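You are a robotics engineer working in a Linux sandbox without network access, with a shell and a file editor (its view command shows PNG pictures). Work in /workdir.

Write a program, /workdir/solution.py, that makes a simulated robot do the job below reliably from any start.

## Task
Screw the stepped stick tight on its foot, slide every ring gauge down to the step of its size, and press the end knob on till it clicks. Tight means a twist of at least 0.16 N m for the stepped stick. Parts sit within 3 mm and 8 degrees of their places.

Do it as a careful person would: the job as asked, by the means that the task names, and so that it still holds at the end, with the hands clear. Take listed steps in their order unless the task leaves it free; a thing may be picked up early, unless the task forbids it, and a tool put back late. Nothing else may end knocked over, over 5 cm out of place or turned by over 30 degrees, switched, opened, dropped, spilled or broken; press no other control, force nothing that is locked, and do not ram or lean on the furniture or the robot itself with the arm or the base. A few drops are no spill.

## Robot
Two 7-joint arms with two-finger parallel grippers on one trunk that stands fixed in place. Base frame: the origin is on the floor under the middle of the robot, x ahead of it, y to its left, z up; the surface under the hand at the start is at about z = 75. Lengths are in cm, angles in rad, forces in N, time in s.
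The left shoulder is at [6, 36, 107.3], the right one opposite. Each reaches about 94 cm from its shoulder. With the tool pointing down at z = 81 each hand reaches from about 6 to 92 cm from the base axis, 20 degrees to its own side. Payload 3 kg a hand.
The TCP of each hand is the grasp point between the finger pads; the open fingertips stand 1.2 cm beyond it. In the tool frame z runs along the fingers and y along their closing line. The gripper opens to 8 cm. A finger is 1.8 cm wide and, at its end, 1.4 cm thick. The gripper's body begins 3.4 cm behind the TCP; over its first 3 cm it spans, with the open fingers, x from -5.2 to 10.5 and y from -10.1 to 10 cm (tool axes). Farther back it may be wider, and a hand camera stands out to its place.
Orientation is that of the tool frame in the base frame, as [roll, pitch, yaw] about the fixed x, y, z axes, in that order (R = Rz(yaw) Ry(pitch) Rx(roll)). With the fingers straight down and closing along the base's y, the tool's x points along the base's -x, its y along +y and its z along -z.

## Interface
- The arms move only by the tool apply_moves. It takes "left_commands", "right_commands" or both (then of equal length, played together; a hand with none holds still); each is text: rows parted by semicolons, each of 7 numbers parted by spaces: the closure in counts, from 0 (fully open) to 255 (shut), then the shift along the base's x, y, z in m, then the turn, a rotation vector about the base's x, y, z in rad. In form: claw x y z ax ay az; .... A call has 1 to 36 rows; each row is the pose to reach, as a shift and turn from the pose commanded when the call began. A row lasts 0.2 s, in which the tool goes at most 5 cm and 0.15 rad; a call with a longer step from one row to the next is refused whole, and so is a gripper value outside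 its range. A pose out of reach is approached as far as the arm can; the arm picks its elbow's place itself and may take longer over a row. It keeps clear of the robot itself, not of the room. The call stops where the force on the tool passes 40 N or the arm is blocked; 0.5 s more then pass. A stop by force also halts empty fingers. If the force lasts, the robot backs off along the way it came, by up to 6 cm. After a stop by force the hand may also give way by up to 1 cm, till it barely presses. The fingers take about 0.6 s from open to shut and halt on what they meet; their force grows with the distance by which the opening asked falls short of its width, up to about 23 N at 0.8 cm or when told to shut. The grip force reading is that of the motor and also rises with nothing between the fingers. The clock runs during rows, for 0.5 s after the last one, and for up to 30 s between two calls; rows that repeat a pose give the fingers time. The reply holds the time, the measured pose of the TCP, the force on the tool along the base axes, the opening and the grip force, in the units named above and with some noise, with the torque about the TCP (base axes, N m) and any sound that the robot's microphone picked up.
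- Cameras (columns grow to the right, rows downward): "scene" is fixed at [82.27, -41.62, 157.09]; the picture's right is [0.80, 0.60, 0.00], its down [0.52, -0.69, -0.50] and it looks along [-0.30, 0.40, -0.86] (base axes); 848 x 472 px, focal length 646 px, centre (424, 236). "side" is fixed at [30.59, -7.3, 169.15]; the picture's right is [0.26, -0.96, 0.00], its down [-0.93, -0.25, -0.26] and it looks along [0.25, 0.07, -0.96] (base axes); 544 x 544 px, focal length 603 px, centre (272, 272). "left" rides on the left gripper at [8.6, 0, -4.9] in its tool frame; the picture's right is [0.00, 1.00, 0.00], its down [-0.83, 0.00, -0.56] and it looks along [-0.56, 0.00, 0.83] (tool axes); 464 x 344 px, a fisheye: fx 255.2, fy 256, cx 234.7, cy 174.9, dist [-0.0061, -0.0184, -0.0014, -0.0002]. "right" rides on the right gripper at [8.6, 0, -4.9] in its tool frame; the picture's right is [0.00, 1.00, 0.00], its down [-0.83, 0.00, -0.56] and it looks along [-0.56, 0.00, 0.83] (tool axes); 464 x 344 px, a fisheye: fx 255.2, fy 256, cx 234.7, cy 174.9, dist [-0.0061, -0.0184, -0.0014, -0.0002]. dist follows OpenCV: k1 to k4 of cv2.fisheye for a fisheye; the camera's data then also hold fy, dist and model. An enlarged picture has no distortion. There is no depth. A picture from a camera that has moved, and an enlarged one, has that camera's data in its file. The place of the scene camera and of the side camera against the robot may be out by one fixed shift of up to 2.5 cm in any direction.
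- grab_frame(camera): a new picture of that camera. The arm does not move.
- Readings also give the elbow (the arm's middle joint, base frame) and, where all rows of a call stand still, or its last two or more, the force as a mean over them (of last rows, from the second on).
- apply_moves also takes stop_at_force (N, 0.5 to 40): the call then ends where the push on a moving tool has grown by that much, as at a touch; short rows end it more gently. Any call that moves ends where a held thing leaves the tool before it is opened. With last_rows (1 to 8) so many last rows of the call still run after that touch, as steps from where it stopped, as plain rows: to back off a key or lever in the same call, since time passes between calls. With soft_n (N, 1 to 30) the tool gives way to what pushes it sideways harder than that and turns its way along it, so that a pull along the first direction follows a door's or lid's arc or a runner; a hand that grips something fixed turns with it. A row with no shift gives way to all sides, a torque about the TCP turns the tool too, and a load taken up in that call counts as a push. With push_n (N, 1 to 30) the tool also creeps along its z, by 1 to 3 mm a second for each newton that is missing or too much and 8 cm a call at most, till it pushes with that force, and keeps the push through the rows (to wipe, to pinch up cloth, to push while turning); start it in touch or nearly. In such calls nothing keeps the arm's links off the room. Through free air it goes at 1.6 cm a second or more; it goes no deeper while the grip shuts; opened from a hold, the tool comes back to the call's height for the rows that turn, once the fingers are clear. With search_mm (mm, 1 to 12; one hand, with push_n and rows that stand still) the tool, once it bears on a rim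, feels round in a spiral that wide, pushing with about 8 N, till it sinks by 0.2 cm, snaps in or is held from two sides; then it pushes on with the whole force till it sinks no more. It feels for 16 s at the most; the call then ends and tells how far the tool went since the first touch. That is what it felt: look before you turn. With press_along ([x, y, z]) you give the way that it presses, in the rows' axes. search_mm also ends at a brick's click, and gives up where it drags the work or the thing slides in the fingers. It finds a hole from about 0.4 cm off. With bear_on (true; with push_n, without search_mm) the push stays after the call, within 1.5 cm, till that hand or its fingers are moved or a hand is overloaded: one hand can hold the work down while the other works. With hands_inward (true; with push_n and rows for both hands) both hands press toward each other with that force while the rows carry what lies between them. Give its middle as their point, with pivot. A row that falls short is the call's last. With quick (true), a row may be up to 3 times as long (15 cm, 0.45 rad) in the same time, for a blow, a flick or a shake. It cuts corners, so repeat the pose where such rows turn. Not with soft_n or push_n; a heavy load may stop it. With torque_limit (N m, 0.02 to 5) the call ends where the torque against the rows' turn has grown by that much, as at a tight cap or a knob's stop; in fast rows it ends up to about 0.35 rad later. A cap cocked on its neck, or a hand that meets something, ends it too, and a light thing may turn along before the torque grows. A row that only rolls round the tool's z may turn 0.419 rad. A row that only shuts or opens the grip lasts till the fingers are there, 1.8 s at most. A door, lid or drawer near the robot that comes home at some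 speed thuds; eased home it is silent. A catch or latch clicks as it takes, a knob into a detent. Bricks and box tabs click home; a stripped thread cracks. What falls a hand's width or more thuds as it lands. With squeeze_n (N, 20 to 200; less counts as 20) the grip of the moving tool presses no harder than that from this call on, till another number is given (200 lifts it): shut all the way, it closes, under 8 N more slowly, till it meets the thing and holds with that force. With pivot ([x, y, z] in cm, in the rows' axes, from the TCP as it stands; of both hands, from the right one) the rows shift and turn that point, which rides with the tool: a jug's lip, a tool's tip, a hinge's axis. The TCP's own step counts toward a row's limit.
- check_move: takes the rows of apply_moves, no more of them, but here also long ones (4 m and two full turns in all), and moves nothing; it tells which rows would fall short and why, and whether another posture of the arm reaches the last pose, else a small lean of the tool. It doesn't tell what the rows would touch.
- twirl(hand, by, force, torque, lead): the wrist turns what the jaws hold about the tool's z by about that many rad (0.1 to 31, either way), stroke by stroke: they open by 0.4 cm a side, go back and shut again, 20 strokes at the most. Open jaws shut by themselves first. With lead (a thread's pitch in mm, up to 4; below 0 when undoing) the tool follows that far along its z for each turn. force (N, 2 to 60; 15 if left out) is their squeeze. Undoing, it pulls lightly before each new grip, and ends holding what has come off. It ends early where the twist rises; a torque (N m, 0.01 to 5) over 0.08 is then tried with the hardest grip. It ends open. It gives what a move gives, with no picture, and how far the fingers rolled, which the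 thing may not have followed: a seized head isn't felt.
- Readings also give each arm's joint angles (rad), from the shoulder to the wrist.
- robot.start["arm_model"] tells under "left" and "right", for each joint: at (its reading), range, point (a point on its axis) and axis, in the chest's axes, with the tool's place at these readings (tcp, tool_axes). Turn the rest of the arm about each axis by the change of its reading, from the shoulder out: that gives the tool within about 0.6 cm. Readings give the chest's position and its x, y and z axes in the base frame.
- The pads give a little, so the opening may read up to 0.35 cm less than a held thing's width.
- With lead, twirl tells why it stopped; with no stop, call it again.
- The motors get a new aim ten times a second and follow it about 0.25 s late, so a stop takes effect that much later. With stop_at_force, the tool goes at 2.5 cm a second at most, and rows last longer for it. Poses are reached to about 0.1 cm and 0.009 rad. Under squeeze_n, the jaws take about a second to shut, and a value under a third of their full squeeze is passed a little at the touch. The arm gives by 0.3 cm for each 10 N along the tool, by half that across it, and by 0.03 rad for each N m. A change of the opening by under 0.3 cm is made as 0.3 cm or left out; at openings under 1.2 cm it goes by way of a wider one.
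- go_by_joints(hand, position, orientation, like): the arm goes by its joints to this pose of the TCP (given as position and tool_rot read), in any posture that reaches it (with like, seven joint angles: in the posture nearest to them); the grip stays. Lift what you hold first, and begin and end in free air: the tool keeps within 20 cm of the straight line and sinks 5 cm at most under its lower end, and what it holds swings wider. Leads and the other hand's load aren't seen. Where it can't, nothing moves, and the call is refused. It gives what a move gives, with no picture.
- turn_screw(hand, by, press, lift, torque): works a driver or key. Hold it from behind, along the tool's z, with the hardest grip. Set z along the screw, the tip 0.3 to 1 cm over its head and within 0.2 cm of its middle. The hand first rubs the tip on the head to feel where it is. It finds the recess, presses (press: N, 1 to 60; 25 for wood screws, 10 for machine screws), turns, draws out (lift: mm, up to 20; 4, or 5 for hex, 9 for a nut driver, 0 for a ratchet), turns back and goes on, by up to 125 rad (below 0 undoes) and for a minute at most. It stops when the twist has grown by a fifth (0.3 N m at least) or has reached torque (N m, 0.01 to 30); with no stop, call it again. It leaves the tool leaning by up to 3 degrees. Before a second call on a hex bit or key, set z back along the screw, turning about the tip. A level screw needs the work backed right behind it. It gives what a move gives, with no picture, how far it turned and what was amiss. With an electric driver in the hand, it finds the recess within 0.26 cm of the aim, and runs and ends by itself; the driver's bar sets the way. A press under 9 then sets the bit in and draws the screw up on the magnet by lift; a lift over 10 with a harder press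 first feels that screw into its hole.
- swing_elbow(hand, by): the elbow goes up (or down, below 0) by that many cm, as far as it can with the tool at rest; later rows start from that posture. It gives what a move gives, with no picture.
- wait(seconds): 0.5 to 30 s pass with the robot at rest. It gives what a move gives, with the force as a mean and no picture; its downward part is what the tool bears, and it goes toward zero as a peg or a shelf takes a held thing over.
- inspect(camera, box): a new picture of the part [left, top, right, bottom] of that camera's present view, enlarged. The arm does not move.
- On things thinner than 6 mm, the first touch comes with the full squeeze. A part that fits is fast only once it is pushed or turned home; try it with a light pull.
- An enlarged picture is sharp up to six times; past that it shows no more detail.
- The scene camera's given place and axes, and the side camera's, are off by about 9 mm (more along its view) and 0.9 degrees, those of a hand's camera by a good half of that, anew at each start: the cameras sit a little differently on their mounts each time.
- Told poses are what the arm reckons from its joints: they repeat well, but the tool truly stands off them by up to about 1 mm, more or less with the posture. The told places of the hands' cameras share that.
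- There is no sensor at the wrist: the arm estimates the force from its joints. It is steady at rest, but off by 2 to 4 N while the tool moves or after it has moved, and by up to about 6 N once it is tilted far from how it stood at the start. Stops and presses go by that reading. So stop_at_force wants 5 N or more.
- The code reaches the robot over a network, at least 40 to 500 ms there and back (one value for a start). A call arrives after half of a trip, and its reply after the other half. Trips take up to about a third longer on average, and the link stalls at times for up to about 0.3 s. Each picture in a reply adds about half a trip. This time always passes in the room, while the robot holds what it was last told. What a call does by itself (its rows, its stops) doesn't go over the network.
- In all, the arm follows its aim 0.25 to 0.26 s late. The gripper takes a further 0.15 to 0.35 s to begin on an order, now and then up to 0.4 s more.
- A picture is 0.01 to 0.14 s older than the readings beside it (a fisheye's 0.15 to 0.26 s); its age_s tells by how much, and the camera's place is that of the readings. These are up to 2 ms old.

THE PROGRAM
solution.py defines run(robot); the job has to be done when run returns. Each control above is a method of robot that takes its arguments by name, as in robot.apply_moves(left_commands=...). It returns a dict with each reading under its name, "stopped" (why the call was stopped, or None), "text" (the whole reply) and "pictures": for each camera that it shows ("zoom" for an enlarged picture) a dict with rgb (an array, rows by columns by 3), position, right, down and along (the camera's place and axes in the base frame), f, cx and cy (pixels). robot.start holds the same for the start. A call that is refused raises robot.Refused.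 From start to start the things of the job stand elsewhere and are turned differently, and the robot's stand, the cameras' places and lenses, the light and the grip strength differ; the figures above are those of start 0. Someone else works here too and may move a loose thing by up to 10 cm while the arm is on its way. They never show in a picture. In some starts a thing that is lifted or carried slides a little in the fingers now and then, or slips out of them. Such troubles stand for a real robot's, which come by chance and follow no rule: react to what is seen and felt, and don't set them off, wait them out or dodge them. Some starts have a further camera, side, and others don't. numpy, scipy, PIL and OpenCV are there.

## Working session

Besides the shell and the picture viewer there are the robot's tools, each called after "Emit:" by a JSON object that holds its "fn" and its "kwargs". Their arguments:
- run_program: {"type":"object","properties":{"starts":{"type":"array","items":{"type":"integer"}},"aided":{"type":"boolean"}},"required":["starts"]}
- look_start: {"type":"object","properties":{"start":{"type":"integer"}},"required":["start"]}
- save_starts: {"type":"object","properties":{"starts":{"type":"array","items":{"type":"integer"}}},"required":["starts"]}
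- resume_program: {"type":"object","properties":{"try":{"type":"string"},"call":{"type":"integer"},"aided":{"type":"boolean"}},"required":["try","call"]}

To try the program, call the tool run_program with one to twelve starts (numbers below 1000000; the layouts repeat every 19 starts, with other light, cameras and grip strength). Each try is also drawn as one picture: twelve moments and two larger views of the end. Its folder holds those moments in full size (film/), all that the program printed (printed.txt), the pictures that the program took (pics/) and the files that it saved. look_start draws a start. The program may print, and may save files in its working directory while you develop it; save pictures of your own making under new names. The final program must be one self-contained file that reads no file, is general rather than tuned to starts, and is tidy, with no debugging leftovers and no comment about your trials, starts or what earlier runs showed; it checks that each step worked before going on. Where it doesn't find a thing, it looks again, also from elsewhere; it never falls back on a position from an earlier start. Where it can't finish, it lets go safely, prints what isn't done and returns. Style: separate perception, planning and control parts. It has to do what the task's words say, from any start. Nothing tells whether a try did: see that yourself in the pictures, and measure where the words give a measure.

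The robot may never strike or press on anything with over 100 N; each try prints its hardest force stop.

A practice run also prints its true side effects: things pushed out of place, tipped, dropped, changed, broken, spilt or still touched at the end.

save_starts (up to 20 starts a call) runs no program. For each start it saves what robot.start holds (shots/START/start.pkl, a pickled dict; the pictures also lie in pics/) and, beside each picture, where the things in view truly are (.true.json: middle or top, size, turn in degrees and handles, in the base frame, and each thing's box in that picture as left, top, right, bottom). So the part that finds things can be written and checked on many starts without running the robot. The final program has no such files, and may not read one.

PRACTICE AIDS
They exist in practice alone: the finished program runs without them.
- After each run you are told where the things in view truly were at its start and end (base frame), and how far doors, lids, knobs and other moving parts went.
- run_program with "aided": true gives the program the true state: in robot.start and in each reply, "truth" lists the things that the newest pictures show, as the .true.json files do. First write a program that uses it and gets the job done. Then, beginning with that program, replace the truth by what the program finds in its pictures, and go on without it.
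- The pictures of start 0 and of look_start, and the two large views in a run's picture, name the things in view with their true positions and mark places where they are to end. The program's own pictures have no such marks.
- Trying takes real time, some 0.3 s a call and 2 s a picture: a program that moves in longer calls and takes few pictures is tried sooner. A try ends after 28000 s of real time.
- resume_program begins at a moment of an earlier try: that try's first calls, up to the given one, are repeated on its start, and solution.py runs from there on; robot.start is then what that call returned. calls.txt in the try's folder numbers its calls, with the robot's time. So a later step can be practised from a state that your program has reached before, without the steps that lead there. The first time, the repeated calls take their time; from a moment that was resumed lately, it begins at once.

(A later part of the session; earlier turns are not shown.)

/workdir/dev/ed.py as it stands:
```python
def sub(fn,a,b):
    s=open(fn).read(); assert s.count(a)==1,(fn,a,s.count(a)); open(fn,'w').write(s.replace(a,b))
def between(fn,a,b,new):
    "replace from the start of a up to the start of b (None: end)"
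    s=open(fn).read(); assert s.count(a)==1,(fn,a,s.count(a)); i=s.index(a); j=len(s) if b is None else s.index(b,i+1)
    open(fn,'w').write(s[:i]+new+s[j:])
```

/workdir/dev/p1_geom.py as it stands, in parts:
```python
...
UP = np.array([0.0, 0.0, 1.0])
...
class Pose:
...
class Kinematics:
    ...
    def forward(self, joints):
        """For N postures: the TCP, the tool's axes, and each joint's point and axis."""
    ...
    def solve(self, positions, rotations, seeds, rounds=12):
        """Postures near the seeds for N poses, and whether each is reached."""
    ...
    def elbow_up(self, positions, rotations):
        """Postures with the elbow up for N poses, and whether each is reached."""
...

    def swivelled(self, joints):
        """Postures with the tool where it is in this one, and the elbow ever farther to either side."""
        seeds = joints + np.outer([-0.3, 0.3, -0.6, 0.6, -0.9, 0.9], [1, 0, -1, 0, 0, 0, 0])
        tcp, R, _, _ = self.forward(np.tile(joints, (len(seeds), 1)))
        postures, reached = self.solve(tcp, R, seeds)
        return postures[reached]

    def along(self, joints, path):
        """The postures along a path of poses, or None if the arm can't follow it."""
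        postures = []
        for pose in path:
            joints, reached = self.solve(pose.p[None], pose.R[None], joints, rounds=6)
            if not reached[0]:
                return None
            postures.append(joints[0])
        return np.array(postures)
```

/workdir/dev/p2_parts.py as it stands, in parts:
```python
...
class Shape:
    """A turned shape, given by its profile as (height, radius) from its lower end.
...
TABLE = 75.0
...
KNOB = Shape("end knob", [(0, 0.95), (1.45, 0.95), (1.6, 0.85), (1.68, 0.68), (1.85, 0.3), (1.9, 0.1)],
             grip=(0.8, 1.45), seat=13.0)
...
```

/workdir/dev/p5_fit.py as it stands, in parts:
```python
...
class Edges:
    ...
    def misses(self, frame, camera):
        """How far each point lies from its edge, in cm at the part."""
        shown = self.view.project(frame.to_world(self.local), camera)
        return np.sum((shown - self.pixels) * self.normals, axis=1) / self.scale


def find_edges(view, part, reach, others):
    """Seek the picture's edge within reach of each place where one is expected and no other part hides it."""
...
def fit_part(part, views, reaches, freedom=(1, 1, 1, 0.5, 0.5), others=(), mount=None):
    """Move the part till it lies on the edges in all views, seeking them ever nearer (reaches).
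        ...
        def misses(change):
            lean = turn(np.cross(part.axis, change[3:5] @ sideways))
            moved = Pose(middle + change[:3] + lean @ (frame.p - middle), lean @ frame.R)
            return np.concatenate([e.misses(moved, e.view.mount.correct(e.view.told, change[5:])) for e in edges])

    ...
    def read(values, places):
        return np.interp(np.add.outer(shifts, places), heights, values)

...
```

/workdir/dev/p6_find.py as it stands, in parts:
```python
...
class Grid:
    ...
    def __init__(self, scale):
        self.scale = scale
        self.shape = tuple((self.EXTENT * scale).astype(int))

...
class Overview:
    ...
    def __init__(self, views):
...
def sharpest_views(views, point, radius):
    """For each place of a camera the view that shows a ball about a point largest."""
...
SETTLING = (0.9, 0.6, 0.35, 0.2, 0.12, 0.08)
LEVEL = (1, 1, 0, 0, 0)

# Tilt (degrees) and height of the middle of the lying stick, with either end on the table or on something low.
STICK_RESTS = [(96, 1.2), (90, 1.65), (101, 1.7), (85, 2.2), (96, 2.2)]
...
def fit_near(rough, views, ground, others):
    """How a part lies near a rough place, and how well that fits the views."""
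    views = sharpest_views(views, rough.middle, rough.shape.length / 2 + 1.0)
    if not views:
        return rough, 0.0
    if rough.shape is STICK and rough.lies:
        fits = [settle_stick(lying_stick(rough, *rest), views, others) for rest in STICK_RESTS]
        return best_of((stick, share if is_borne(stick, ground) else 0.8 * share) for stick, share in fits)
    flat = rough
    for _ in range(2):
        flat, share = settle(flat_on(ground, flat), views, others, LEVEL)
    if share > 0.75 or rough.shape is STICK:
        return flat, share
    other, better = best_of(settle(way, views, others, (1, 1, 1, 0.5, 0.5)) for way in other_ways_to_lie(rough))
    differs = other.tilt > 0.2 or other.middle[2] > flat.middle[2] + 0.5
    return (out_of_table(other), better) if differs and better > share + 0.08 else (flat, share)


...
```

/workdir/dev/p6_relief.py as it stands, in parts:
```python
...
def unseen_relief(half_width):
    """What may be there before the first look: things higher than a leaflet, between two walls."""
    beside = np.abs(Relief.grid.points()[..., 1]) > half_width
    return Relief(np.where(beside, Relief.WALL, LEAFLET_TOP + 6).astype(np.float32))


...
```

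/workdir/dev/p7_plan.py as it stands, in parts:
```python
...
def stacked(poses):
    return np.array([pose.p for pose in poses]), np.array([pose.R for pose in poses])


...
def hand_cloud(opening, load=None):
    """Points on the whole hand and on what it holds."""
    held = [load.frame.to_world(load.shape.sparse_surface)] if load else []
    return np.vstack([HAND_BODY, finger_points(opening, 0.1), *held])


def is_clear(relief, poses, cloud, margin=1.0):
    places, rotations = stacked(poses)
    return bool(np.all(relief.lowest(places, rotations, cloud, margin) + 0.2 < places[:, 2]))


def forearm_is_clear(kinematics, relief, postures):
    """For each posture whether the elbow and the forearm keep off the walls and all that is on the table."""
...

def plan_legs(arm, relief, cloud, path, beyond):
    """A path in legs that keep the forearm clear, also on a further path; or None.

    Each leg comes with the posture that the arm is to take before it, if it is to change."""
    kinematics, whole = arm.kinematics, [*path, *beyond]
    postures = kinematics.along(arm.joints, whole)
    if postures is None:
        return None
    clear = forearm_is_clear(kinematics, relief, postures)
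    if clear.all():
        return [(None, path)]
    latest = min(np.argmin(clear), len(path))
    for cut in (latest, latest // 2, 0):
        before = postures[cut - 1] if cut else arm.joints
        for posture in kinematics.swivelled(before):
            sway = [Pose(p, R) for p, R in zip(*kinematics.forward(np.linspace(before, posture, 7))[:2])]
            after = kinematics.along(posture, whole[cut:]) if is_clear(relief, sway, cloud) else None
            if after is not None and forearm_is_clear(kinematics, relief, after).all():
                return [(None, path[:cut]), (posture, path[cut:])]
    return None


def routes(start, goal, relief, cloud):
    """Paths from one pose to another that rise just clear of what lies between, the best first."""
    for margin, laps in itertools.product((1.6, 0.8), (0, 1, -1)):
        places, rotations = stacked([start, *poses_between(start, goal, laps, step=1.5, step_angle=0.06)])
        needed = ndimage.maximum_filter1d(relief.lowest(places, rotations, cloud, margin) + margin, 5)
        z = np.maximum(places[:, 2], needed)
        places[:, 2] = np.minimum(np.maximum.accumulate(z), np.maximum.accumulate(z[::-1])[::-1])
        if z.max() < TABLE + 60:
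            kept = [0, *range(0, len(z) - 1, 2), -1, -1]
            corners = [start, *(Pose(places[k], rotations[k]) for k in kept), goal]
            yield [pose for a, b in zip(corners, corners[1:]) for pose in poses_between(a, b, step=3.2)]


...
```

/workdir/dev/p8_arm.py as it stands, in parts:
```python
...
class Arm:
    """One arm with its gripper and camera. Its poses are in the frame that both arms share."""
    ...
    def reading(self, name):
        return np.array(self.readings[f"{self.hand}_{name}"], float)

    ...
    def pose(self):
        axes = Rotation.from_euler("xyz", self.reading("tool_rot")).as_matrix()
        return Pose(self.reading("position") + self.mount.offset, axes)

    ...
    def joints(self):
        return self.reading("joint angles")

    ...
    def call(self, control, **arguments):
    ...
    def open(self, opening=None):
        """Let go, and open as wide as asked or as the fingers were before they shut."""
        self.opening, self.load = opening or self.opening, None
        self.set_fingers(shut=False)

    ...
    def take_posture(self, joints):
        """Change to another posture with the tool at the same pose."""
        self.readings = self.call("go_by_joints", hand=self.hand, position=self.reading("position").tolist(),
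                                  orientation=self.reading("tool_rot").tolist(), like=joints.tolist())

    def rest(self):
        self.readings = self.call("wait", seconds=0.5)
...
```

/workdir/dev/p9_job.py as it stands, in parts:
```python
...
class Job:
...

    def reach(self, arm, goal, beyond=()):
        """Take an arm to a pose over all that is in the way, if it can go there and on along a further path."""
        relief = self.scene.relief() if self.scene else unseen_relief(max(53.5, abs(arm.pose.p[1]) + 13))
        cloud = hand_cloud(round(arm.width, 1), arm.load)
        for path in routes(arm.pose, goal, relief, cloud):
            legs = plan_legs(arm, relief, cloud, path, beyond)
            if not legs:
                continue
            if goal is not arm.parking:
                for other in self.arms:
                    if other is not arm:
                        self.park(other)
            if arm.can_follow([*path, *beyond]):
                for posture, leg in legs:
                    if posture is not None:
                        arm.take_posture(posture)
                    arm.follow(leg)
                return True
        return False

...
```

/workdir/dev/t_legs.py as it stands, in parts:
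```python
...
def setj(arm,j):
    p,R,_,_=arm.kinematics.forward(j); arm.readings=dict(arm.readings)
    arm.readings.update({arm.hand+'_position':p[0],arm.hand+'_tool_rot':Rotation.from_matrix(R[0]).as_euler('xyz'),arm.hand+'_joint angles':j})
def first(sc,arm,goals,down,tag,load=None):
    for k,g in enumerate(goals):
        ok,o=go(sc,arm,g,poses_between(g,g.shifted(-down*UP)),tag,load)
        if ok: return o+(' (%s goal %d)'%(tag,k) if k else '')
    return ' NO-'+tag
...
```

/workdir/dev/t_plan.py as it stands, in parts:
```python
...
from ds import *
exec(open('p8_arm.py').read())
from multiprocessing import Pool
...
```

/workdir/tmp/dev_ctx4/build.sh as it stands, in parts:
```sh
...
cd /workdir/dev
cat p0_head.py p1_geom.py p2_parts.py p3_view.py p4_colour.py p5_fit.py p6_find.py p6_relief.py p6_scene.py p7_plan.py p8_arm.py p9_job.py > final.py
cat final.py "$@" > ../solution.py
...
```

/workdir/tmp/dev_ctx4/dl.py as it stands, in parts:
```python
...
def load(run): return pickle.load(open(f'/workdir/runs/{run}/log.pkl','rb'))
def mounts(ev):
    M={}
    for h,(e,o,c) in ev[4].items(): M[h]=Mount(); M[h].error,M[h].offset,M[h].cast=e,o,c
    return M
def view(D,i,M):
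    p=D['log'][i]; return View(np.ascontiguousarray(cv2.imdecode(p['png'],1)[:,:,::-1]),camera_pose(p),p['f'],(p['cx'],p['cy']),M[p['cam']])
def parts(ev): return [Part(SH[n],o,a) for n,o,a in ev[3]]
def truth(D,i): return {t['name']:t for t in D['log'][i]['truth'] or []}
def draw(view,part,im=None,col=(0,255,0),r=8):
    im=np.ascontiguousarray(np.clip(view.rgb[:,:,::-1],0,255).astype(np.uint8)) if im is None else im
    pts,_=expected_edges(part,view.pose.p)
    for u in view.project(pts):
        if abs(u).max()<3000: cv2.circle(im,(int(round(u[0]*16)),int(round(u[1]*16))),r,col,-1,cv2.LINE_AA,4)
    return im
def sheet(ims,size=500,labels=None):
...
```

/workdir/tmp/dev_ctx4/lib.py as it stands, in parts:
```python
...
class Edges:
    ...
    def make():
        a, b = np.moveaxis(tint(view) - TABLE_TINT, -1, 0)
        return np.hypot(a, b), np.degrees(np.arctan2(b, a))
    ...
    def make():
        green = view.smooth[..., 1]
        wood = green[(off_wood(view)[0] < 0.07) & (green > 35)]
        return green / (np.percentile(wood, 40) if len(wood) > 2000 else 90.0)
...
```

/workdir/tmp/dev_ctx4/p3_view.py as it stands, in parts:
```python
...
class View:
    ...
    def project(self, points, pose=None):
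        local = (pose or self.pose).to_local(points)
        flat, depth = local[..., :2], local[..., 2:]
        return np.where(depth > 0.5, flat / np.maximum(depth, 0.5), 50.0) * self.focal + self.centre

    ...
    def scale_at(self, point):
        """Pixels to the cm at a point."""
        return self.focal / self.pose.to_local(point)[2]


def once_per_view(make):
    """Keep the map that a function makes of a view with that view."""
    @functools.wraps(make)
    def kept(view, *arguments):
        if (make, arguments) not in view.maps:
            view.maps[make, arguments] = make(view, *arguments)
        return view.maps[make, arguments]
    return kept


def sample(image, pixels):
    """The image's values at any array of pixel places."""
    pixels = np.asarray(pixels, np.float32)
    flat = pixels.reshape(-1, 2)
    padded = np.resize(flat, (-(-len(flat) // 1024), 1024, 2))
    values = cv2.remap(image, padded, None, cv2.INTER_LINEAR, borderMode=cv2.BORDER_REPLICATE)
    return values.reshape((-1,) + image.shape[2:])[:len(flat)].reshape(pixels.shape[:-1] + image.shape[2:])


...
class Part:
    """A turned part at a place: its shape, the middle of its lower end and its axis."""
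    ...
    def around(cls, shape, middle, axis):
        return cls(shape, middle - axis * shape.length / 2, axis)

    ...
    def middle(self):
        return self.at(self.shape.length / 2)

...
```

```bash
cd /workdir/dev; python3 - <<'E'
from ed import *
between('p3_view.py','def once_per_view','def sample','''def once_per_view(make):
    """Keep the latest map that a function has made of a view with that view."""
    @functools.wraps(make)
    def kept(view, *arguments):
        if make not in view.maps or view.maps[make][0] != arguments:
            view.maps[make] = arguments, make(view, *arguments)
        return view.maps[make][1]
    return kept


''')
sub('p6_find.py','''    differs = other.tilt > 0.2 or other.middle[2] > flat.middle[2] + 0.5
''','''    propped = other.lies or 2 * other.shape.radius * np.sin(other.tilt) > LOWEST_PROP
    differs = propped or other.middle[2] > flat.middle[2] + 0.5
''')
sub('p6_find.py','LEVEL = (1, 1, 0, 0, 0)\n','LEVEL = (1, 1, 0, 0, 0)\nLOWEST_PROP = 0.68\n')
E
grep -A32 put_on_knob ../runs/027_start20/printed.txt | cut -c1-200;  grep -A22 put_on_knob ../runs/027_start22/printed.txt | cut -c1-200
python3 - <<'E'
exec(open('dl.py').read())
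ims=[];lab=[]
for run in ('027_start20','027_start22'):
    D=load(run); n=0
    for ev in D['ev']:
        if ev[3] and ev[3][-1][0]=='end knob' and ev[0] in('find_again','find_in_hand','find_on_stick'):
            if ev[0]=='find_in_hand':
                n+=1
                if n>1: continue
            v=view(D,ev[1]-1,mounts(ev)); t=truth(D,ev[1]-1)['end knob']; p=parts(ev)[-1]
            im=draw(v,p,r=8); im=draw(v,Part.around(KNOB,np.array(t['centre']),p.axis),im,(0,0,255),r=8)
            u=v.project(p.middle).astype(int); r=int(2*v.scale_at(p.middle))
            ims.append(im[max(u[1]-r,0):u[1]+r,max(u[0]-r,0):u[0]+r]); lab.append(ev[0]+str(ev[1]-1))
sheet(ims,500,lab)
E
```

```text
  869 #349 put_on_knob 
  876 #351 take_posture right [ 0.91 -0.25 -0.58] -> [ 0.36 -0.2  -0.06] at [ 52. -20. 107.]
  894 #359    find_again p85 end kn 0.79 moved[-0.06 -0.04  0.  ] tilt 0.0 err[-0.1   0.05  0.05] tilt 0/0
  901 #362    take left h-10 t-0 c0.0 w1.81 z76.45
  910 #367    find_in_hand p86 end kn 0.68 moved[0.2  0.03 0.1 ] tilt 0.3 err[0.02 0.05 0.13] tilt 0/0
  910 #367    axis_as_seen p86 [-0.05 -0.01  0.  ]
  914 #370    find_in_hand p87 end kn 0.85 moved[0.11 0.01 0.09] tilt 0.1 err[0.1  0.   0.16] tilt 0/0
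  914 #370    axis_as_seen p87 [-0.08  0.02  0.  ]
  920 #372      down 0.99 of 2.11 TOUCH F [1.4 0.6 0.1] over 1.12
  923 #375    find_in_hand p88 end kn 0.78 moved[ 0.   -0.01  0.03] tilt 0.1 err[0.14 0.04 0.24] tilt 0/0
  923 #375    axis_as_seen p88 [-0.08  0.01  0.  ]
  929 #377      down 0.95 of 2.09 TOUCH F [ 1.4 -1.1  0.9] over 1.14
  932 #380    find_in_hand p89 end kn 0.86 moved[-0.04 -0.   -0.01] tilt 0.1 err[0.09 0.06 0.26] tilt 0/0
  932 #380    axis_as_seen p89 [-0.1   0.01  0.  ]
  939 #382      down 1.72 of 2.09 TOUCH F [ 0.8  0.9 -0.5] over 0.37
  940 #383      down 0.02 of 0.25  F [-0.5  1.2  4.4] over 0.35
  942 #384      down 0.01 of 0.25  F [-2.   2.   8.1] over 0.34
  944 #385     apply_moves None ['heard: snap']
  944 #385      down 0.13 of 0.25  F [-3.3  2.9 10. ] over 0.21
  955 #390    find_on_stick p90 end kn 0.97 over 0.13 err[0.   0.05 0.08] tilt 0/0
Done: the stick is tight, and the rings and the knob are on.
  964 #393 END pics 91 cpu 82 elbow ymax 51 ymin -40 zmin 115
  780 #348 put_on_knob 
  785 #350 take_posture right [ 1.21 -0.21 -0.85] -> [ 0.38 -0.13 -0.04] at [ 54. -17. 106.]
  800 #357    find_again p84 end kn 0.93 moved[ 0.03 -0.09  0.  ] tilt 0.0 err[0.11 0.04 0.05] tilt 0/0
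  807 #360    take left h-160 t-0 c0.8 w1.75 z76.44
  820 #366    find_in_hand p85 end kn 0.72 moved[ 0.19 -0.01  0.11] tilt 0.3 err[ 0.06 -0.03  0.09] tilt 0/0
  820 #366    axis_as_seen p85 [-0.04  0.02  0.  ]
  824 #369    find_in_hand p86 end kn 0.71 moved[-0.01  0.02 -0.  ] tilt 0.3 err[0.03 0.02 0.16] tilt 0/0
  824 #369    axis_as_seen p86 [-0.06  0.04  0.  ]
  830 #371      down 1.86 of 2.10  F [-0.4  1.1  3.7] over 0.24
  832 #372     apply_moves None ['heard: snap']
  832 #372      down 0.11 of 0.25  F [0.8 1.  7.7] over 0.13
  842 #377    find_on_stick p87 end kn 1.00 over 0.10 err[ 0.02 -0.    0.05] tilt 0/0
Done: the stick is tight, and the rings and the knob are on.
  850 #380 END pics 88 cpu 82 elbow ymax 38 ymin -41 zmin 115
```

View /workdir/tmp/sheet.png

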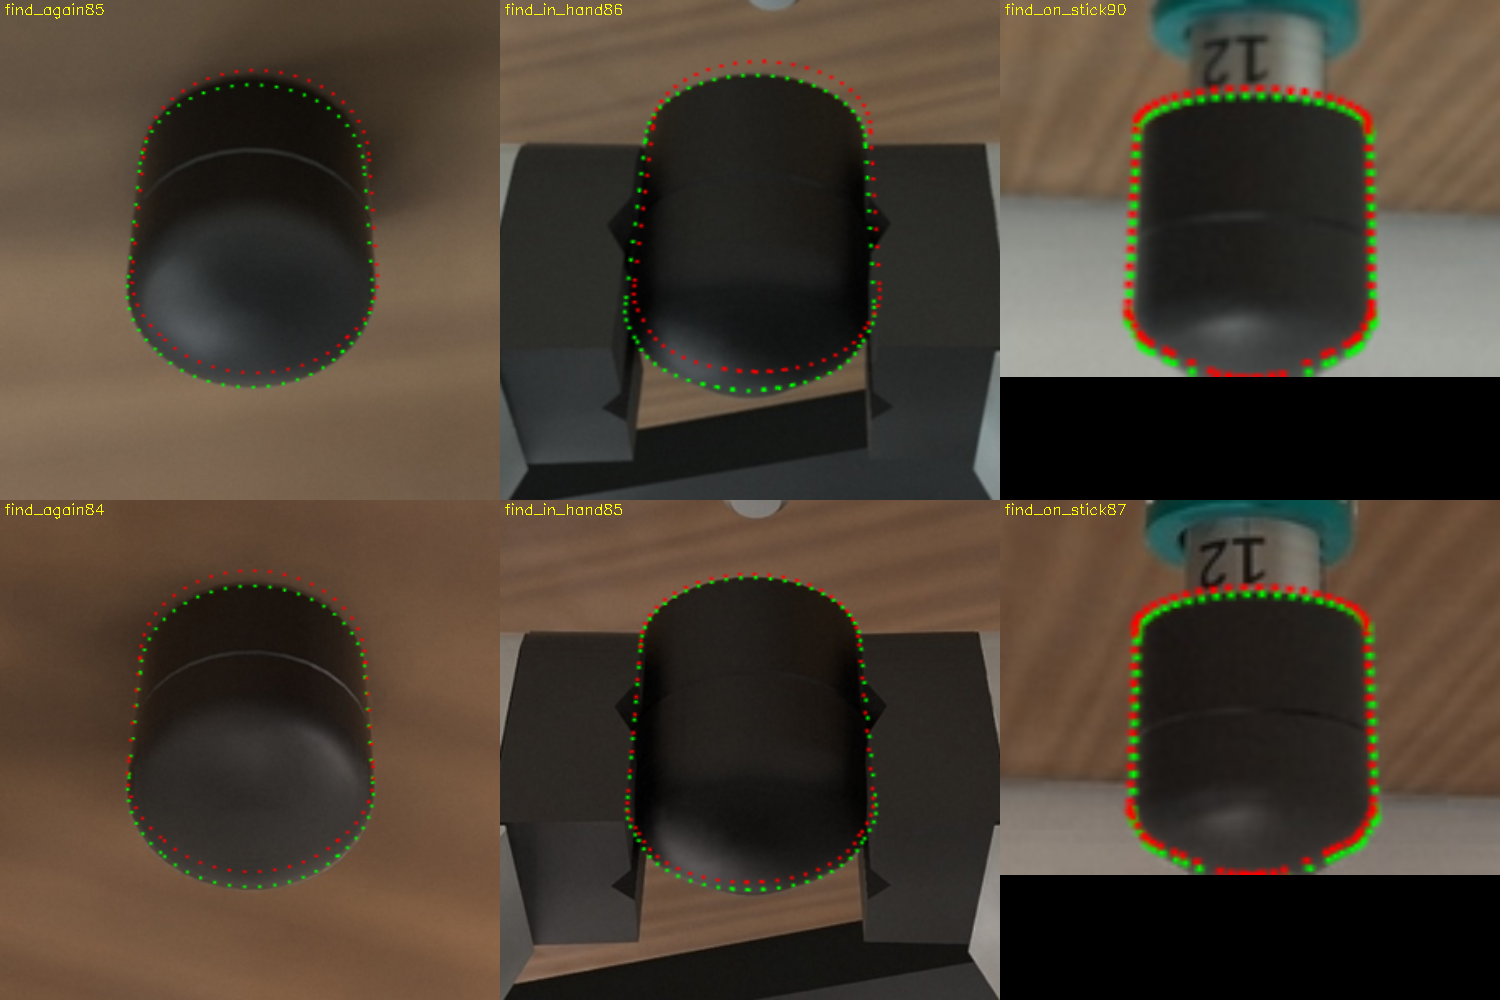

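```bash
cd /workdir/dev; cat > k1.py <<'E'
exec(open('dl.py').read())
cases=[]
for run in ('027_start20','027_start22','024_start25','026_start20'):
    try: D=load(run)
    except Exception: continue
    for ev in D['ev']:
        if ev[3] and ev[3][-1][0]=='end knob' and ev[0] in('find_again','find_in_hand','find_on_stick'):
            t=truth(D,ev[1]-1).get('end knob')
            cases.append((run,ev[0],view(D,ev[1]-1,mounts(ev)),parts(ev)[-1],t and np.array(t['centre'])))
print(len(cases))
def resid(p,v):
    e=find_edges(v,p,0.12,[]); m=e.misses(p.frame,v.pose); return e.local[:,2],m
def mk(R,L,H,q):
    a=np.linspace(0,np.pi/2,7)[1:]
    return [(0,R),(L-H,R)]+[(L-H+H*np.sin(x)**q,max(R*np.cos(x)**q,0.05)) for x in a]
import itertools
old=KNOB.profile.tolist()
res=[]
for prof,name in [(old,'old')]+[(mk(*k),k) for k in itertools.product((0.95,0.965),(1.9,1.95,2.0),(0.45,0.6),(1.0,0.8))]:
    KNOB.__init__('end knob',prof,grip=KNOB.grip,seat=KNOB.seat)
    rm=[];dz=[]
    for run,kind,v,p,t in cases:
        p=Part(KNOB,p.origin,UP)
        if kind=='find_again': p=replace(p,origin=np.append(p.origin[:2],TABLE)); fr=LEVEL
        elif kind=='find_in_hand': fr=(.5,.5,.5,0,0)
        else: fr=(.05,.05,.4,0,0)
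        p,sh=fit_part(p,[v],(0.2,0.12,0.08,0.05),fr)
        z,m=resid(p,v); rm.append(np.mean(np.minimum(np.abs(m),0.06)))
        if kind=='find_in_hand': dz.append(p.origin[2]+0.95-t[2])
    print(name,'%.4f'%np.mean(rm),np.array(dz))
E
python3 k1.py
```

```text
13
old 0.0187 [0.15 0.18 0.18 0.29 0.1  0.16 0.17]
(0.95, 1.9, 0.45, 1.0) 0.0153 [ 0.02 -0.01  0.05  0.08 -0.01  0.04  0.04]
(0.95, 1.9, 0.45, 0.8) 0.0182 [-0.08 -0.09 -0.03 -0.01 -0.13 -0.08 -0.06]
(0.95, 1.9, 0.6, 1.0) 0.0183 [0.13 0.1  0.16 0.19 0.09 0.15 0.14]
(0.95, 1.9, 0.6, 0.8) 0.0158 [ 0.04  0.    0.06  0.09 -0.01  0.03  0.07]
(0.95, 1.95, 0.45, 1.0) 0.0176 [-0.07 -0.1  -0.04 -0.01 -0.12 -0.08 -0.06]
(0.95, 1.95, 0.45, 0.8) 0.0222 [-0.17 -0.18 -0.08 -0.06 -0.24 -0.18 -0.13]
(0.95, 1.95, 0.6, 1.0) 0.0167 [ 0.03 -0.    0.08  0.1  -0.02  0.05  0.11]
(0.95, 1.95, 0.6, 0.8) 0.0179 [-0.07 -0.1  -0.04 -0.01 -0.13 -0.06 -0.01]
(0.95, 2.0, 0.45, 1.0) 0.0218 [-0.16 -0.18 -0.1  -0.07 -0.23 -0.18 -0.11]
(0.95, 2.0, 0.45, 0.8) 0.0257 [ 0.09  0.21  0.16  0.28  0.01  0.01 -0.13]
(0.95, 2.0, 0.6, 1.0) 0.0184 [-0.02 -0.06  0.01  0.04 -0.13 -0.07  0.02]
(0.95, 2.0, 0.6, 0.8) 0.0239 [-0.15  0.04  0.08  0.09 -0.22 -0.15 -0.09]
(0.965, 1.9, 0.45, 1.0) 0.0182 [-0.02 -0.05  0.01  0.04 -0.05  0.   -0.  ]
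(0.965, 1.9, 0.45, 0.8) 0.0217 [-0.11 -0.13 -0.09 -0.06 -0.16 -0.12 -0.11]
(0.965, 1.9, 0.6, 1.0) 0.0194 [0.11 0.08 0.13 0.17 0.05 0.12 0.1 ]
(0.965, 1.9, 0.6, 0.8) 0.0180 [ 0.   -0.03  0.03  0.05 -0.05  0.01  0.02]
(0.965, 1.95, 0.45, 1.0) 0.0215 [-0.11 -0.13 -0.08 -0.05 -0.16 -0.1  -0.1 ]
(0.965, 1.95, 0.45, 0.8) 0.0259 [-0.2  -0.01 -0.14  0.23 -0.27 -0.22 -0.19]
(0.965, 1.95, 0.6, 1.0) 0.0176 [ 0.   -0.03  0.03  0.05 -0.05  0.01  0.06]
(0.965, 1.95, 0.6, 0.8) 0.0212 [-0.1  -0.14 -0.07 -0.04 -0.15 -0.1  -0.07]
(0.965, 2.0, 0.45, 1.0) 0.0248 [-0.2  -0.21 -0.17 -0.11 -0.27 -0.21 -0.17]
(0.965, 2.0, 0.45, 0.8) 0.0281 [-0.    0.16  0.2   0.26  0.01  0.06  0.08]
(0.965, 2.0, 0.6, 1.0) 0.0210 [-0.07 -0.11 -0.04 -0.01 -0.15 -0.09 -0.04]
(0.965, 2.0, 0.6, 0.8) 0.0269 [-0.18  0.13 -0.02  0.03 -0.26 -0.2  -0.11]
```

```bash
cd /workdir/dev; grep -i "end knob" ../all.txt | cut -c1-100; python3 - <<'E'
from ed import *
between('p2_parts.py','KNOB = Shape(','RINGS = ','''KNOB = Shape("end knob", [(0, 0.95), (1.45, 0.95), (1.57, 0.92), (1.68, 0.82), (1.77, 0.67), (1.84, 0.48), (1.9, 0.1)],
             grip=(0.8, 1.45), seat=13.05)
''')
exec(open('dl.py').read())
D=load('027_start30'); ims=[];lab=[]
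last=0
for ev in D['ev']:
    if ev[0]!='read_scene': continue
    M=mounts(ev); vs=[view(D,i,M) for i in range(last,ev[1]) if D['log'][i]['tag']=='photograph']; last=ev[1]
    P=np.array(truth(D,ev[1]-1).get('end knob',{'centre':[0,0,0]})['centre'])
    if not P.any(): P=P0
    P0=P
    for v in sharpest_views(vs,P,2.0):
        u=v.project(P).astype(int); r=int(3*v.scale_at(P))
        ims.append(v.rgb[max(u[1]-r,0):u[1]+r,max(u[0]-r,0):u[0]+r,::-1].copy()); lab.append(str(P))
sheet(ims,370,lab)
for i,(n,k,r) in enumerate(D['calls']):
    if i>len(D['calls'])-12: print(i+1,n,{a:(np.round(b,2) if not isinstance(b,str) else b[:5]+'..%d'%(b.count(';')+1)) for a,b in k.items()},[r.get(x) for x in('right_position','right_joint angles','right_elbow')])
print(D['calls'][-1][2]['text'][:600]); print(np.array(D['start']['arm_model']['right']['range']))
E
```

```text
    end knob [72.0, 8.5, 75.9] [1.9, 1.9, 1.9] 79.0 0 [75.0, 76.9]
    end knob [50.2, 29.9, 75.9] [1.9, 1.9, 1.9] 27.0 0 [75.0, 76.9]
    end knob [65.9, 3.7, 75.9] [1.9, 1.9, 1.9] -160.0 0 [75.0, 76.9]
    end knob [72.9, 2.6, 75.9] [1.9, 1.9, 1.9] 128.0 0 [75.0, 76.9]
    end knob [59.0, 21.8, 75.9] [1.9, 1.9, 1.9] -175.0 0 [75.0, 76.9]
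    end knob [69.2, -1.7, 75.9] [1.9, 1.9, 1.9] -115.0 0 [75.0, 76.9]
    end knob [63.8, 32.9, 75.9] [1.9, 1.9, 1.9] -40.0 0 [75.0, 76.9]
    end knob [75.1, 0.1, 75.9] [1.9, 1.9, 1.9] 75.0 0 [75.0, 76.9]
    end knob [49.9, 8.9, 76.9] [1.9, 1.9, 1.9] 40.0 0 [76.0, 77.9]
    end knob [46.0, 2.0, 75.9] [1.9, 1.9, 1.9] 0.0 0 [75.0, 76.9]
    end knob [81.2, -5.7, 75.9] [1.9, 1.9, 1.9] -38.0 0 [75.0, 76.9]
    end knob [63.9, 25.2, 75.9] [1.9, 1.9, 1.9] -95.0 98 [74.7, 77.1]
    end knob [52.7, 17.4, 75.9] [1.9, 1.9, 1.9] 46.0 0 [75.0, 76.9]
    end knob [61.8, 18.7, 76.9] [1.9, 1.9, 1.9] -155.0 0 [76.0, 77.9]
    end knob [89.0, 10.6, 75.9] [1.9, 1.9, 1.9] -109.0 0 [75.0, 76.9]
    end knob [72.4, -22.8, 75.9] [1.9, 1.9, 1.9] 105.0 0 [75.0, 76.9]
    end knob [62.2, 15.0, 75.9] [1.9, 1.9, 1.9] 171.0 0 [75.0, 76.9]
    end knob [79.1, 2.2, 75.9] [1.9, 1.9, 1.9] -123.0 0 [75.0, 76.9]
    end knob [67.6, -5.6, 76.9] [1.9, 1.9, 1.9] 27.0 10 [75.7, 78.0]
534 apply_moves {'right_commands': '255 0..11', 'stop_at_force': np.int64(8)} [[65.38, 6.45, 89.66], [1.068, 0.696, -0.419, 1.909, 0.391, -0.059, -3.06], [21.51, -14.79, 126.7]]
535 apply_moves {'right_commands': '161 0..3'} [[65.38, 6.45, 89.67], [1.07, 0.696, -0.419, 1.909, 0.391, -0.058, -3.06], [21.51, -14.79, 126.7]]
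536 check_move {'right_commands': '161 0..29'} [None, None, None]
537 apply_moves {'right_commands': '161 0..29'} [[64.44, 0.0, 94.03], [1.098, 0.585, -0.674, 1.784, 0.878, 0.838, -1.443], [21.01, -18.0, 130.09]]
538 apply_moves {'right_commands': '128 0..3'} [[64.44, 0.0, 94.03], [1.098, 0.585, -0.674, 1.784, 0.878, 0.838, -1.443], [21.01, -18.0, 130.09]]
539 inspect {'camera': 'right..1', 'box': array([147,  74, 339, 266])} [None, None, None]
540 check_move {'right_commands': '128 0..22'} [None, None, None]
541 apply_moves {'right_commands': '128 0..10'} [[54.93, -15.29, 104.12], [1.428, -0.131, -1.052, 2.258, 0.08, 0.841, -0.487], [13.09, -37.08, 139.21]]
542 go_by_joints {'hand': 'right..1', 'position': array([ 54.93, -15.29, 104.12]), 'orientation': array([ 3.03,  0.17, -2.34]), 'like': array([ 2.26,  0.18, -1.93,  2.24,  0.44,  0.92, -0.74])} [[54.89, -15.31, 104.09], [2.18, 0.22, -1.864, 2.238, 0.492, 0.929, -0.782], [9.91, -27.69, 138.72]]
543 apply_moves {'right_commands': '128 -..13'} [[42.1, -35.96, 118.01], [2.224, 0.852, -2.491, 2.358, 0.471, 1.525, -0.473], [-1.89, -17.5, 133.0]]
544 go_by_joints {'hand': 'right..1', 'position': array([ 42.1 , -35.96, 118.01]), 'orientation': array([-3.14,  0.  ,  3.14]), 'like': array([ 0.  , -0.63, -0.  ,  2.39, -0.  ,  1.39,  0.  ])} [[31.98, -31.18, 118.77], [1.539, -0.403, -0.993, 2.1, -0.309, 2.461, 0.387], [12.61, -44.49, 138.12]]
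t: 1077.9
left_position: [41.85, 36.03, 118.01]
left_tool_rot: [-3.138, 0.005, -3.138]
left_force: [1.2, 0.7, -1.1]
left_wrist_torque: [-0.16, 0.04, 0.12]
left_width: 3.98
left_grasp_force: 0.2
left_joint angles: [-0.002, -0.641, 0.0, 2.396, 0.003, 1.382, 0.002]
left_elbow: [-6.3, 36.02, 137.6]
right_position: [31.98, -31.18, 118.77]
right_tool_rot: [-2.46, -1.051, 3.047]
right_force: [-1.5, -1.2, -0.2]
right_wrist_torque: [0.11, -0.16, -0.16]
right_width: 3.95
right_grasp_force: 0.0
right_joint angles: [1.539, -0.403, -0.993, 2.1, -0.309, 2.461, 0.387]
right_elbow: [12.61, -44.49, 138.12]
the
[[-2.86  2.86]
 [-1.73  1.73]
 [-2.86  2.86]
 [ 0.1   3.04]
 [-2.86  2.86]
 [-0.58  3.12]
 [-3.65  2.08]]
```

View /workdir/tmp/sheet.png

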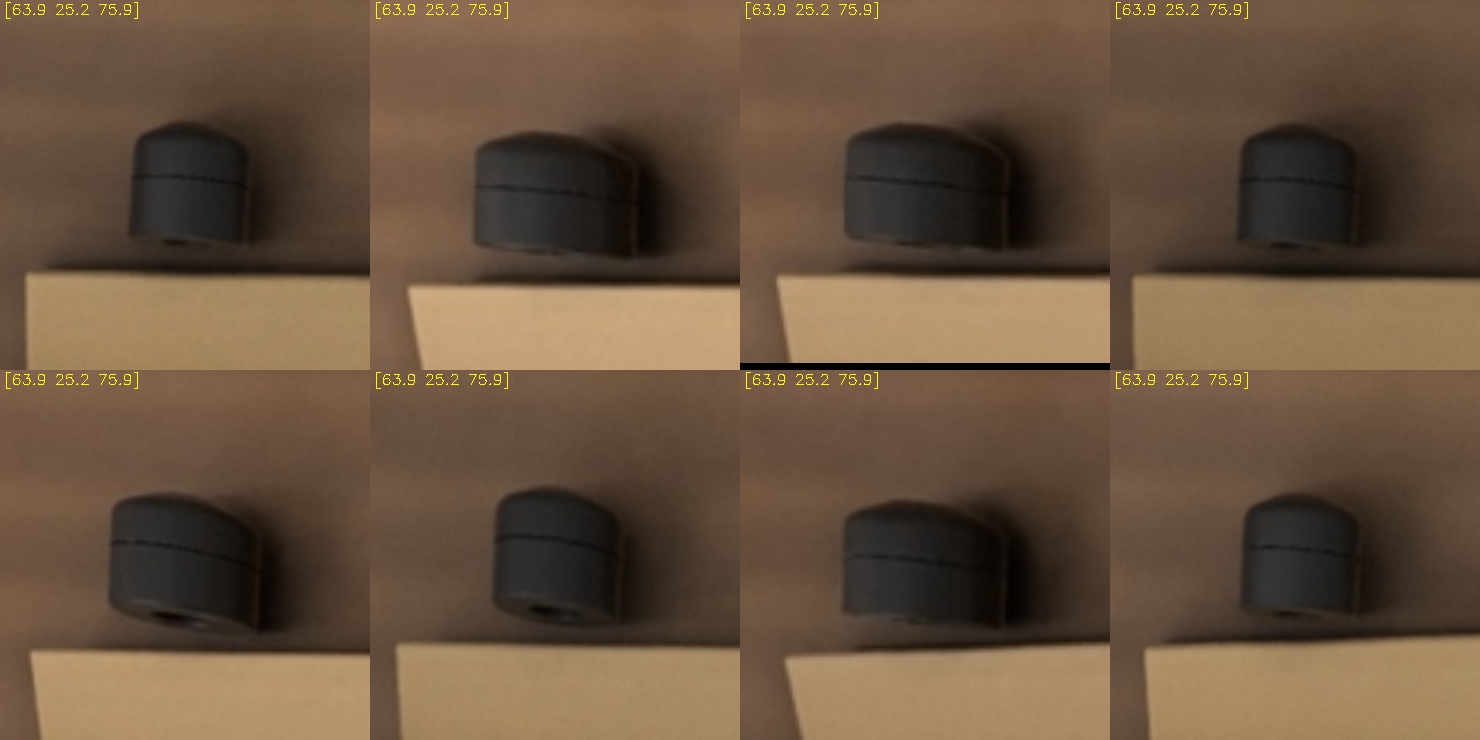

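```bash
cd /workdir/dev; cat t_legs.py; grep -h "take_posture" ../runs/027*/printed.txt | cut -c1-120 | head -30
```

```text
from t_plan import *
np.set_printoptions(precision=2,suppress=True,linewidth=200)
def go(sc,arm,goal,beyond=(),tag='',load=None):
    rel=sc.relief(); cloud=hand_cloud(4.0,load); t=time.time()
    for n,path in enumerate(routes(arm.pose,goal,rel,cloud)):
        legs=plan_legs(arm,rel,cloud,path,beyond)
        if legs:
            j=arm.joints; out=''
            for post,leg in legs:
                if post is not None:
                    dev=np.linalg.norm(arm.kinematics.forward((j+post)/2)[0]-arm.kinematics.forward(j)[0])
                    out=' [%s: cut %d/%d dj %.1f dev %.1f]'%(tag,len(legs[0][1]),len(path),post[0]-j[0],dev); j=post
                if leg: j=arm.kinematics.along(j,leg)[-1]
            setj(arm,j); return True,out+(' (%s route %d)'%(tag,n) if n>2 else '')
    return False,' NO-'+tag
def setj(arm,j):
    p,R,_,_=arm.kinematics.forward(j); arm.readings=dict(arm.readings)
    arm.readings.update({arm.hand+'_position':p[0],arm.hand+'_tool_rot':Rotation.from_matrix(R[0]).as_euler('xyz'),arm.hand+'_joint angles':j})
def first(sc,arm,goals,down,tag,load=None):
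    for k,g in enumerate(goals):
        ok,o=go(sc,arm,g,poses_between(g,g.shifted(-down*UP)),tag,load)
        if ok: return o+(' (%s goal %d)'%(tag,k) if k else '')
    return ' NO-'+tag
def park(sc,arm):
    o=go(sc,arm,arm.parking,(),'park')[1]; setj(arm,arm.kinematics.elbow_up(*stacked([arm.parking]))[0][0]); return o
def one(s):
    sc,arms=scene_of(s); line='%d'%s; t=time.time()
    for arm in arms:
        line+=park(sc,arm)
        for x,y,z in [(58, 19, 115), (52, 8, 113), (64, 27, 116)]:
            line+=go(sc,arm,Pose(np.array([x,arm.side*y,z],float),tool_axes(0.0,np.radians(24))),(),'st%d'%y)[1]; line+=park(sc,arm)
        for k,p in enumerate(calibration_views(sc,arm)): line+=go(sc,arm,p,(),'cal%d'%k)[1]
        line+=park(sc,arm)
    del sc.loose[STICK]; sc.stand=[sc.place_of(STICK)]; last=None
    for sh in LOOSE[1:]:
        G=[g for g in plan_grasps(sc,arms,sc.loose[sh],best_tilt(sh))[:16] if can_be_seated(sc,g)]; n=sh.name[:3]
        for k,g in enumerate(G):
            above=g.pose.shifted(4*UP); ok,o=go(sc,g.arm,above,poses_between(above,g.pose),n+'-take')
            if ok: break
        else: line+=' NOGRASP-'+n; del sc.loose[sh]; continue
        line+=o+(' (%s grasp %d)'%(n,k) if k else ''); arm=g.arm; del sc.loose[sh]
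        if last and last is not arm: line+=park(sc,last)
        last=arm
        line+=first(sc,arm,plan_hovering(sc,arm,g.held,g.opening,1.8),entry_height(sc,sh)+1.8,n+'-hover',g.held)
        sc.stand.append(sc.place_of(sh)); line+=first(sc,arm,side_views(sc,arm),0,n+'-side')
    return line+park(sc,last)+' %.0fs'%(time.time()-t)
if __name__=='__main__':
    for line in Pool(2).imap(one,[int(a) for a in sys.argv[1:]] or sorted(RUNS)): print(line)
  111 #81 take_posture right [ 0.95 -0.22 -0.55] -> [ 0.12 -0.19  0.25] at [ 50. -18. 106.]
  876 #351 take_posture right [ 0.91 -0.25 -0.58] -> [ 0.36 -0.2  -0.06] at [ 52. -20. 107.]
   92 #79 take_posture right [ 0.96 -0.31 -0.58] -> [ 0.38 -0.26 -0.03] at [ 49. -20. 107.]
  785 #350 take_posture right [ 1.21 -0.21 -0.85] -> [ 0.38 -0.13 -0.04] at [ 54. -17. 106.]
   90 #79 take_posture right [ 0.99 -0.22 -0.59] -> [ 0.17 -0.18  0.21] at [ 51. -18. 106.]
   91 #81 take_posture right [ 1.09 -0.22 -0.72] -> [ 0.21 -0.16  0.11] at [ 52. -20. 107.]
   83 #81 take_posture right [ 0.98 -0.31 -0.59] -> [ 0.4  -0.25 -0.04] at [ 49. -20. 107.]
 1068 #541 take_posture right [ 1.43 -0.13 -1.05] -> [ 2.26  0.18 -1.93] at [ 55. -15. 104.]
    arm.take_posture(arm.kinematics.elbow_up(*stacked([arm.parking]))[0][0])
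  File "solution.py", line 1643, in take_posture
   90 #81 take_posture right [ 1.09 -0.39 -0.79] -> [ 0.57 -0.28 -0.32] at [ 51. -26. 110.]
```

```bash
cd /workdir/dev; python3 - <<'E'
from ed import *
between('p1_geom.py','    def swivelled','    def along','''    def swivelled(self, joints):
        """Postures close to this one that leave the tool where it is, the nearest to elbow up first."""
        tcp, R, _, _ = self.forward(joints)
        to_usual = (self.elbow_up(tcp, R)[0][0] - joints) * (1, 1, 1, 0, 0, 0, 0)
        seeds = joints + np.vstack([np.outer([1.0, 0.7, 0.4, 0.0], to_usual),
                                    np.outer([-0.3, 0.3, -0.6, 0.6, -0.9, 0.9], [1, 0, -1, 0, 0, 0, 0])])
        postures, reached = self.solve(tcp.repeat(len(seeds), axis=0), R.repeat(len(seeds), axis=0), seeds)
        sway = np.linalg.norm(self.forward((postures + joints) / 2)[0] - tcp, axis=1)
        close = reached & (sway < 6.0) & (np.abs(postures - joints).max(axis=1) < 1.4)
        return sorted(postures[close], key=lambda posture: np.linalg.norm((posture - joints - to_usual)[:3]))

''')
between('p7_plan.py','def plan_legs','def routes','''def swivels(kinematics, relief, cloud, joints):
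    """The postures that an arm can change to with the hand and the forearm clear, the most usual first."""
    for posture in kinematics.swivelled(joints):
        between = np.linspace(joints, posture, 7)
        sway = [Pose(p, R) for p, R in zip(*kinematics.forward(between)[:2])]
        if is_clear(relief, sway, cloud) and forearm_is_clear(kinematics, relief, between[2:]).all():
            yield posture


def plan_legs(arm, relief, cloud, path, beyond):
    """A path in legs that keep the forearm clear, also on a further path; or None.

    Each leg comes with the posture that the arm is to take before it, if it is to change."""
    kinematics, whole = arm.kinematics, [*path, *beyond]
    postures = kinematics.along(arm.joints, whole)
    if postures is None:
        return None
    clear = forearm_is_clear(kinematics, relief, postures)
    if clear.all():
        return [(None, path)]
    latest, plans = min(np.argmin(clear), len(path)), []
    for cut in {latest, latest * 2 // 3, latest // 3, 0}:
        for posture in swivels(kinematics, relief, cloud, postures[cut - 1] if cut else arm.joints):
            after = kinematics.along(posture, whole[cut:])
            if after is not None and forearm_is_clear(kinematics, relief, after).all():
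                plans.append((abs([posture, *after][-1][2]), [(None, path[:cut]), (posture, path[cut:])]))
                break
    return min(plans, key=lambda plan: plan[0])[1] if plans else None


''')
sub('p9_job.py','''        relief = self.scene.relief() if self.scene else unseen_relief(max(53.5, abs(arm.pose.p[1]) + 13))
        cloud = hand_cloud(round(arm.width, 1), arm.load)
        for path''','''        relief, cloud = self.surroundings(arm)
        for path''')
sub('p9_job.py','''    def reach(self''','''    def surroundings(self, arm):
        """The relief that an arm must keep clear of, and the points of its hand and its load."""
        relief = self.scene.relief() if self.scene else unseen_relief(max(53.5, abs(arm.pose.p[1]) + 13))
        return relief, hand_cloud(round(arm.width, 1), arm.load)

    def reach(self''')
sub('p9_job.py','''            arm.take_posture(arm.kinematics.elbow_up(*stacked([arm.parking]))[0][0])
''','''            arm.take_posture(next(swivels(arm.kinematics, *self.surroundings(arm), arm.joints), arm.joints))
''')
sub('p8_arm.py','''        """Change to another posture with the tool at the same pose."""
        self.readings = self.call("go_by_joints", hand=self.hand, position=self.reading("position").tolist(),
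                                  orientation=self.reading("tool_rot").tolist(), like=joints.tolist())
''','''        """Change to another posture with the tool at the same pose."""
        if np.abs(joints - self.joints).max() > 0.08:
            self.readings = self.call("go_by_joints", hand=self.hand, position=self.reading("position").tolist(),
                                      orientation=self.reading("tool_rot").tolist(), like=joints.tolist())
''')
sub('t_legs.py',"setj(arm,arm.kinematics.elbow_up(*stacked([arm.parking]))[0][0]); return o","j=arm.joints; setj(arm,next(swivels(arm.kinematics,sc.relief(),hand_cloud(4.0),j),j)); return o+(' PARKED%s'%arm.joints[:3] if abs(arm.joints[2])>0.2 else '')")
E
cat > x30.py <<'E'
exec(open('dl.py').read())
D=load('027_start30')
class R: start=D['start']
arm=Arm(R,'right'); arm.readings=D['calls'][537][2]
for w in (53.5,56,60):
    rel=unseen_relief(w); rel.heights[rel.heights<100]=3
    cloud=hand_cloud(4.0)
    for path in routes(arm.pose,arm.parking,rel,cloud):
        legs=plan_legs(arm,rel,cloud,path,())
        print(w,legs and [(p,len(l)) for p,l in legs]); 
        if legs:
            j=arm.joints
            for p,l in legs:
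                j=j if p is None else p
                if l: j=arm.kinematics.along(j,l)[-1]
            print(j,next(swivels(arm.kinematics,rel,cloud,j),None)); break
E
python3 x30.py; timeout 550 python3 t_legs.py 1 3 5 7 10 11 14 15 | cut -c1-600
```

```text
53.5 [(None, 9), (array([ 0.31, -0.06,  0.05,  2.25,  0.23,  0.86, -0.59]), 12)]
[ 0.03 -0.63 -0.02  2.39 -0.01  1.39  0.01] [ 0.01 -0.63 -0.    2.39 -0.    1.39  0.  ]
56 [(None, 10), (array([ 0.32, -0.13,  0.01,  2.29,  0.2 ,  0.91, -0.51]), 11)]
[ 0.05 -0.63 -0.04  2.39 -0.02  1.39  0.03] [ 0.01 -0.63 -0.01  2.39 -0.01  1.39  0.01]
60 [(None, 8), (array([ 0.31,  0.01,  0.07,  2.21,  0.25,  0.82, -0.67]), 13)]
[ 0.02 -0.63 -0.01  2.39 -0.01  1.39  0.01] [ 0.01 -0.63 -0.    2.39 -0.    1.39  0.  ]
1 [park: cut 4/19 dj -0.3 dev 0.1] [park: cut 7/21 dj -0.6 dev 0.3] 8s
3 [park: cut 4/19 dj -0.3 dev 0.1] NOGRASP-blu [park: cut 10/21 dj -0.8 dev 0.6] 9s
5 NO-cal3 [yel-take: cut 16/25 dj 0.5 dev 1.7] 7s
7 [st19: cut 16/34 dj -0.2 dev 0.1] [park: cut 4/19 dj -0.3 dev 0.1] [park: cut 7/21 dj -0.6 dev 0.2] 8s
10 [park: cut 8/34 dj -0.3 dev 0.1] [park: cut 8/20 dj -0.3 dev 0.0] [park: cut 11/22 dj -1.0 dev 1.2] 8s
11 [park: cut 4/19 dj -0.3 dev 0.1] NOGRASP-ora NOGRASP-end [park: cut 10/21 dj -0.9 dev 1.3] 7s
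14 NO-cal3 8s
15 NO-cal3 (gre-hover goal 2) 8s
```

```bash
cd /workdir/dev; sed -n 366,373p ../runs/027_start20/calls.txt; cat > ../solution.py <<'E'
def run(robot):
    def show(r):
        print(r['t'],r['left_position'],r['left_force'],r['left_width'],r['stopped'],[l for l in r['text'].split('\n') if not l.startswith(('t:','left_','right_','chest'))],[t['centre'] for t in r.get('truth',[]) or [] if 'knob' in t['name']])
    show(robot.start)
    show(robot.apply_moves(left_commands='255 0.002 0.002 -0.008 0 0 0;255 0.002 0.002 -0.008 0 0 0'))
    show(robot.apply_moves(left_commands='255 0 0 0 0 0 0;255 0 0 0 0 0 0',push_n=22,search_mm=5,press_along=[0,0,-1]))
    show(robot.wait(seconds=0.5))
    show(robot.apply_moves(left_commands='150 0 0 0 0 0 0;150 0 0 0 0 0 0;150 0 0 0 0 0 0'))
    show(robot.apply_moves(left_commands='150 0 0 0.02 0 0 0;150 0 0 0.04 0 0 0'))
E
```

```text
366 909.7 s wait
367 910.2 s inspect
368 912.2 s apply_moves
369 913.8 s wait
370 914.5 s inspect
371 916.2 s apply_moves
372 919.5 s apply_moves
373 921.6 s apply_moves
```

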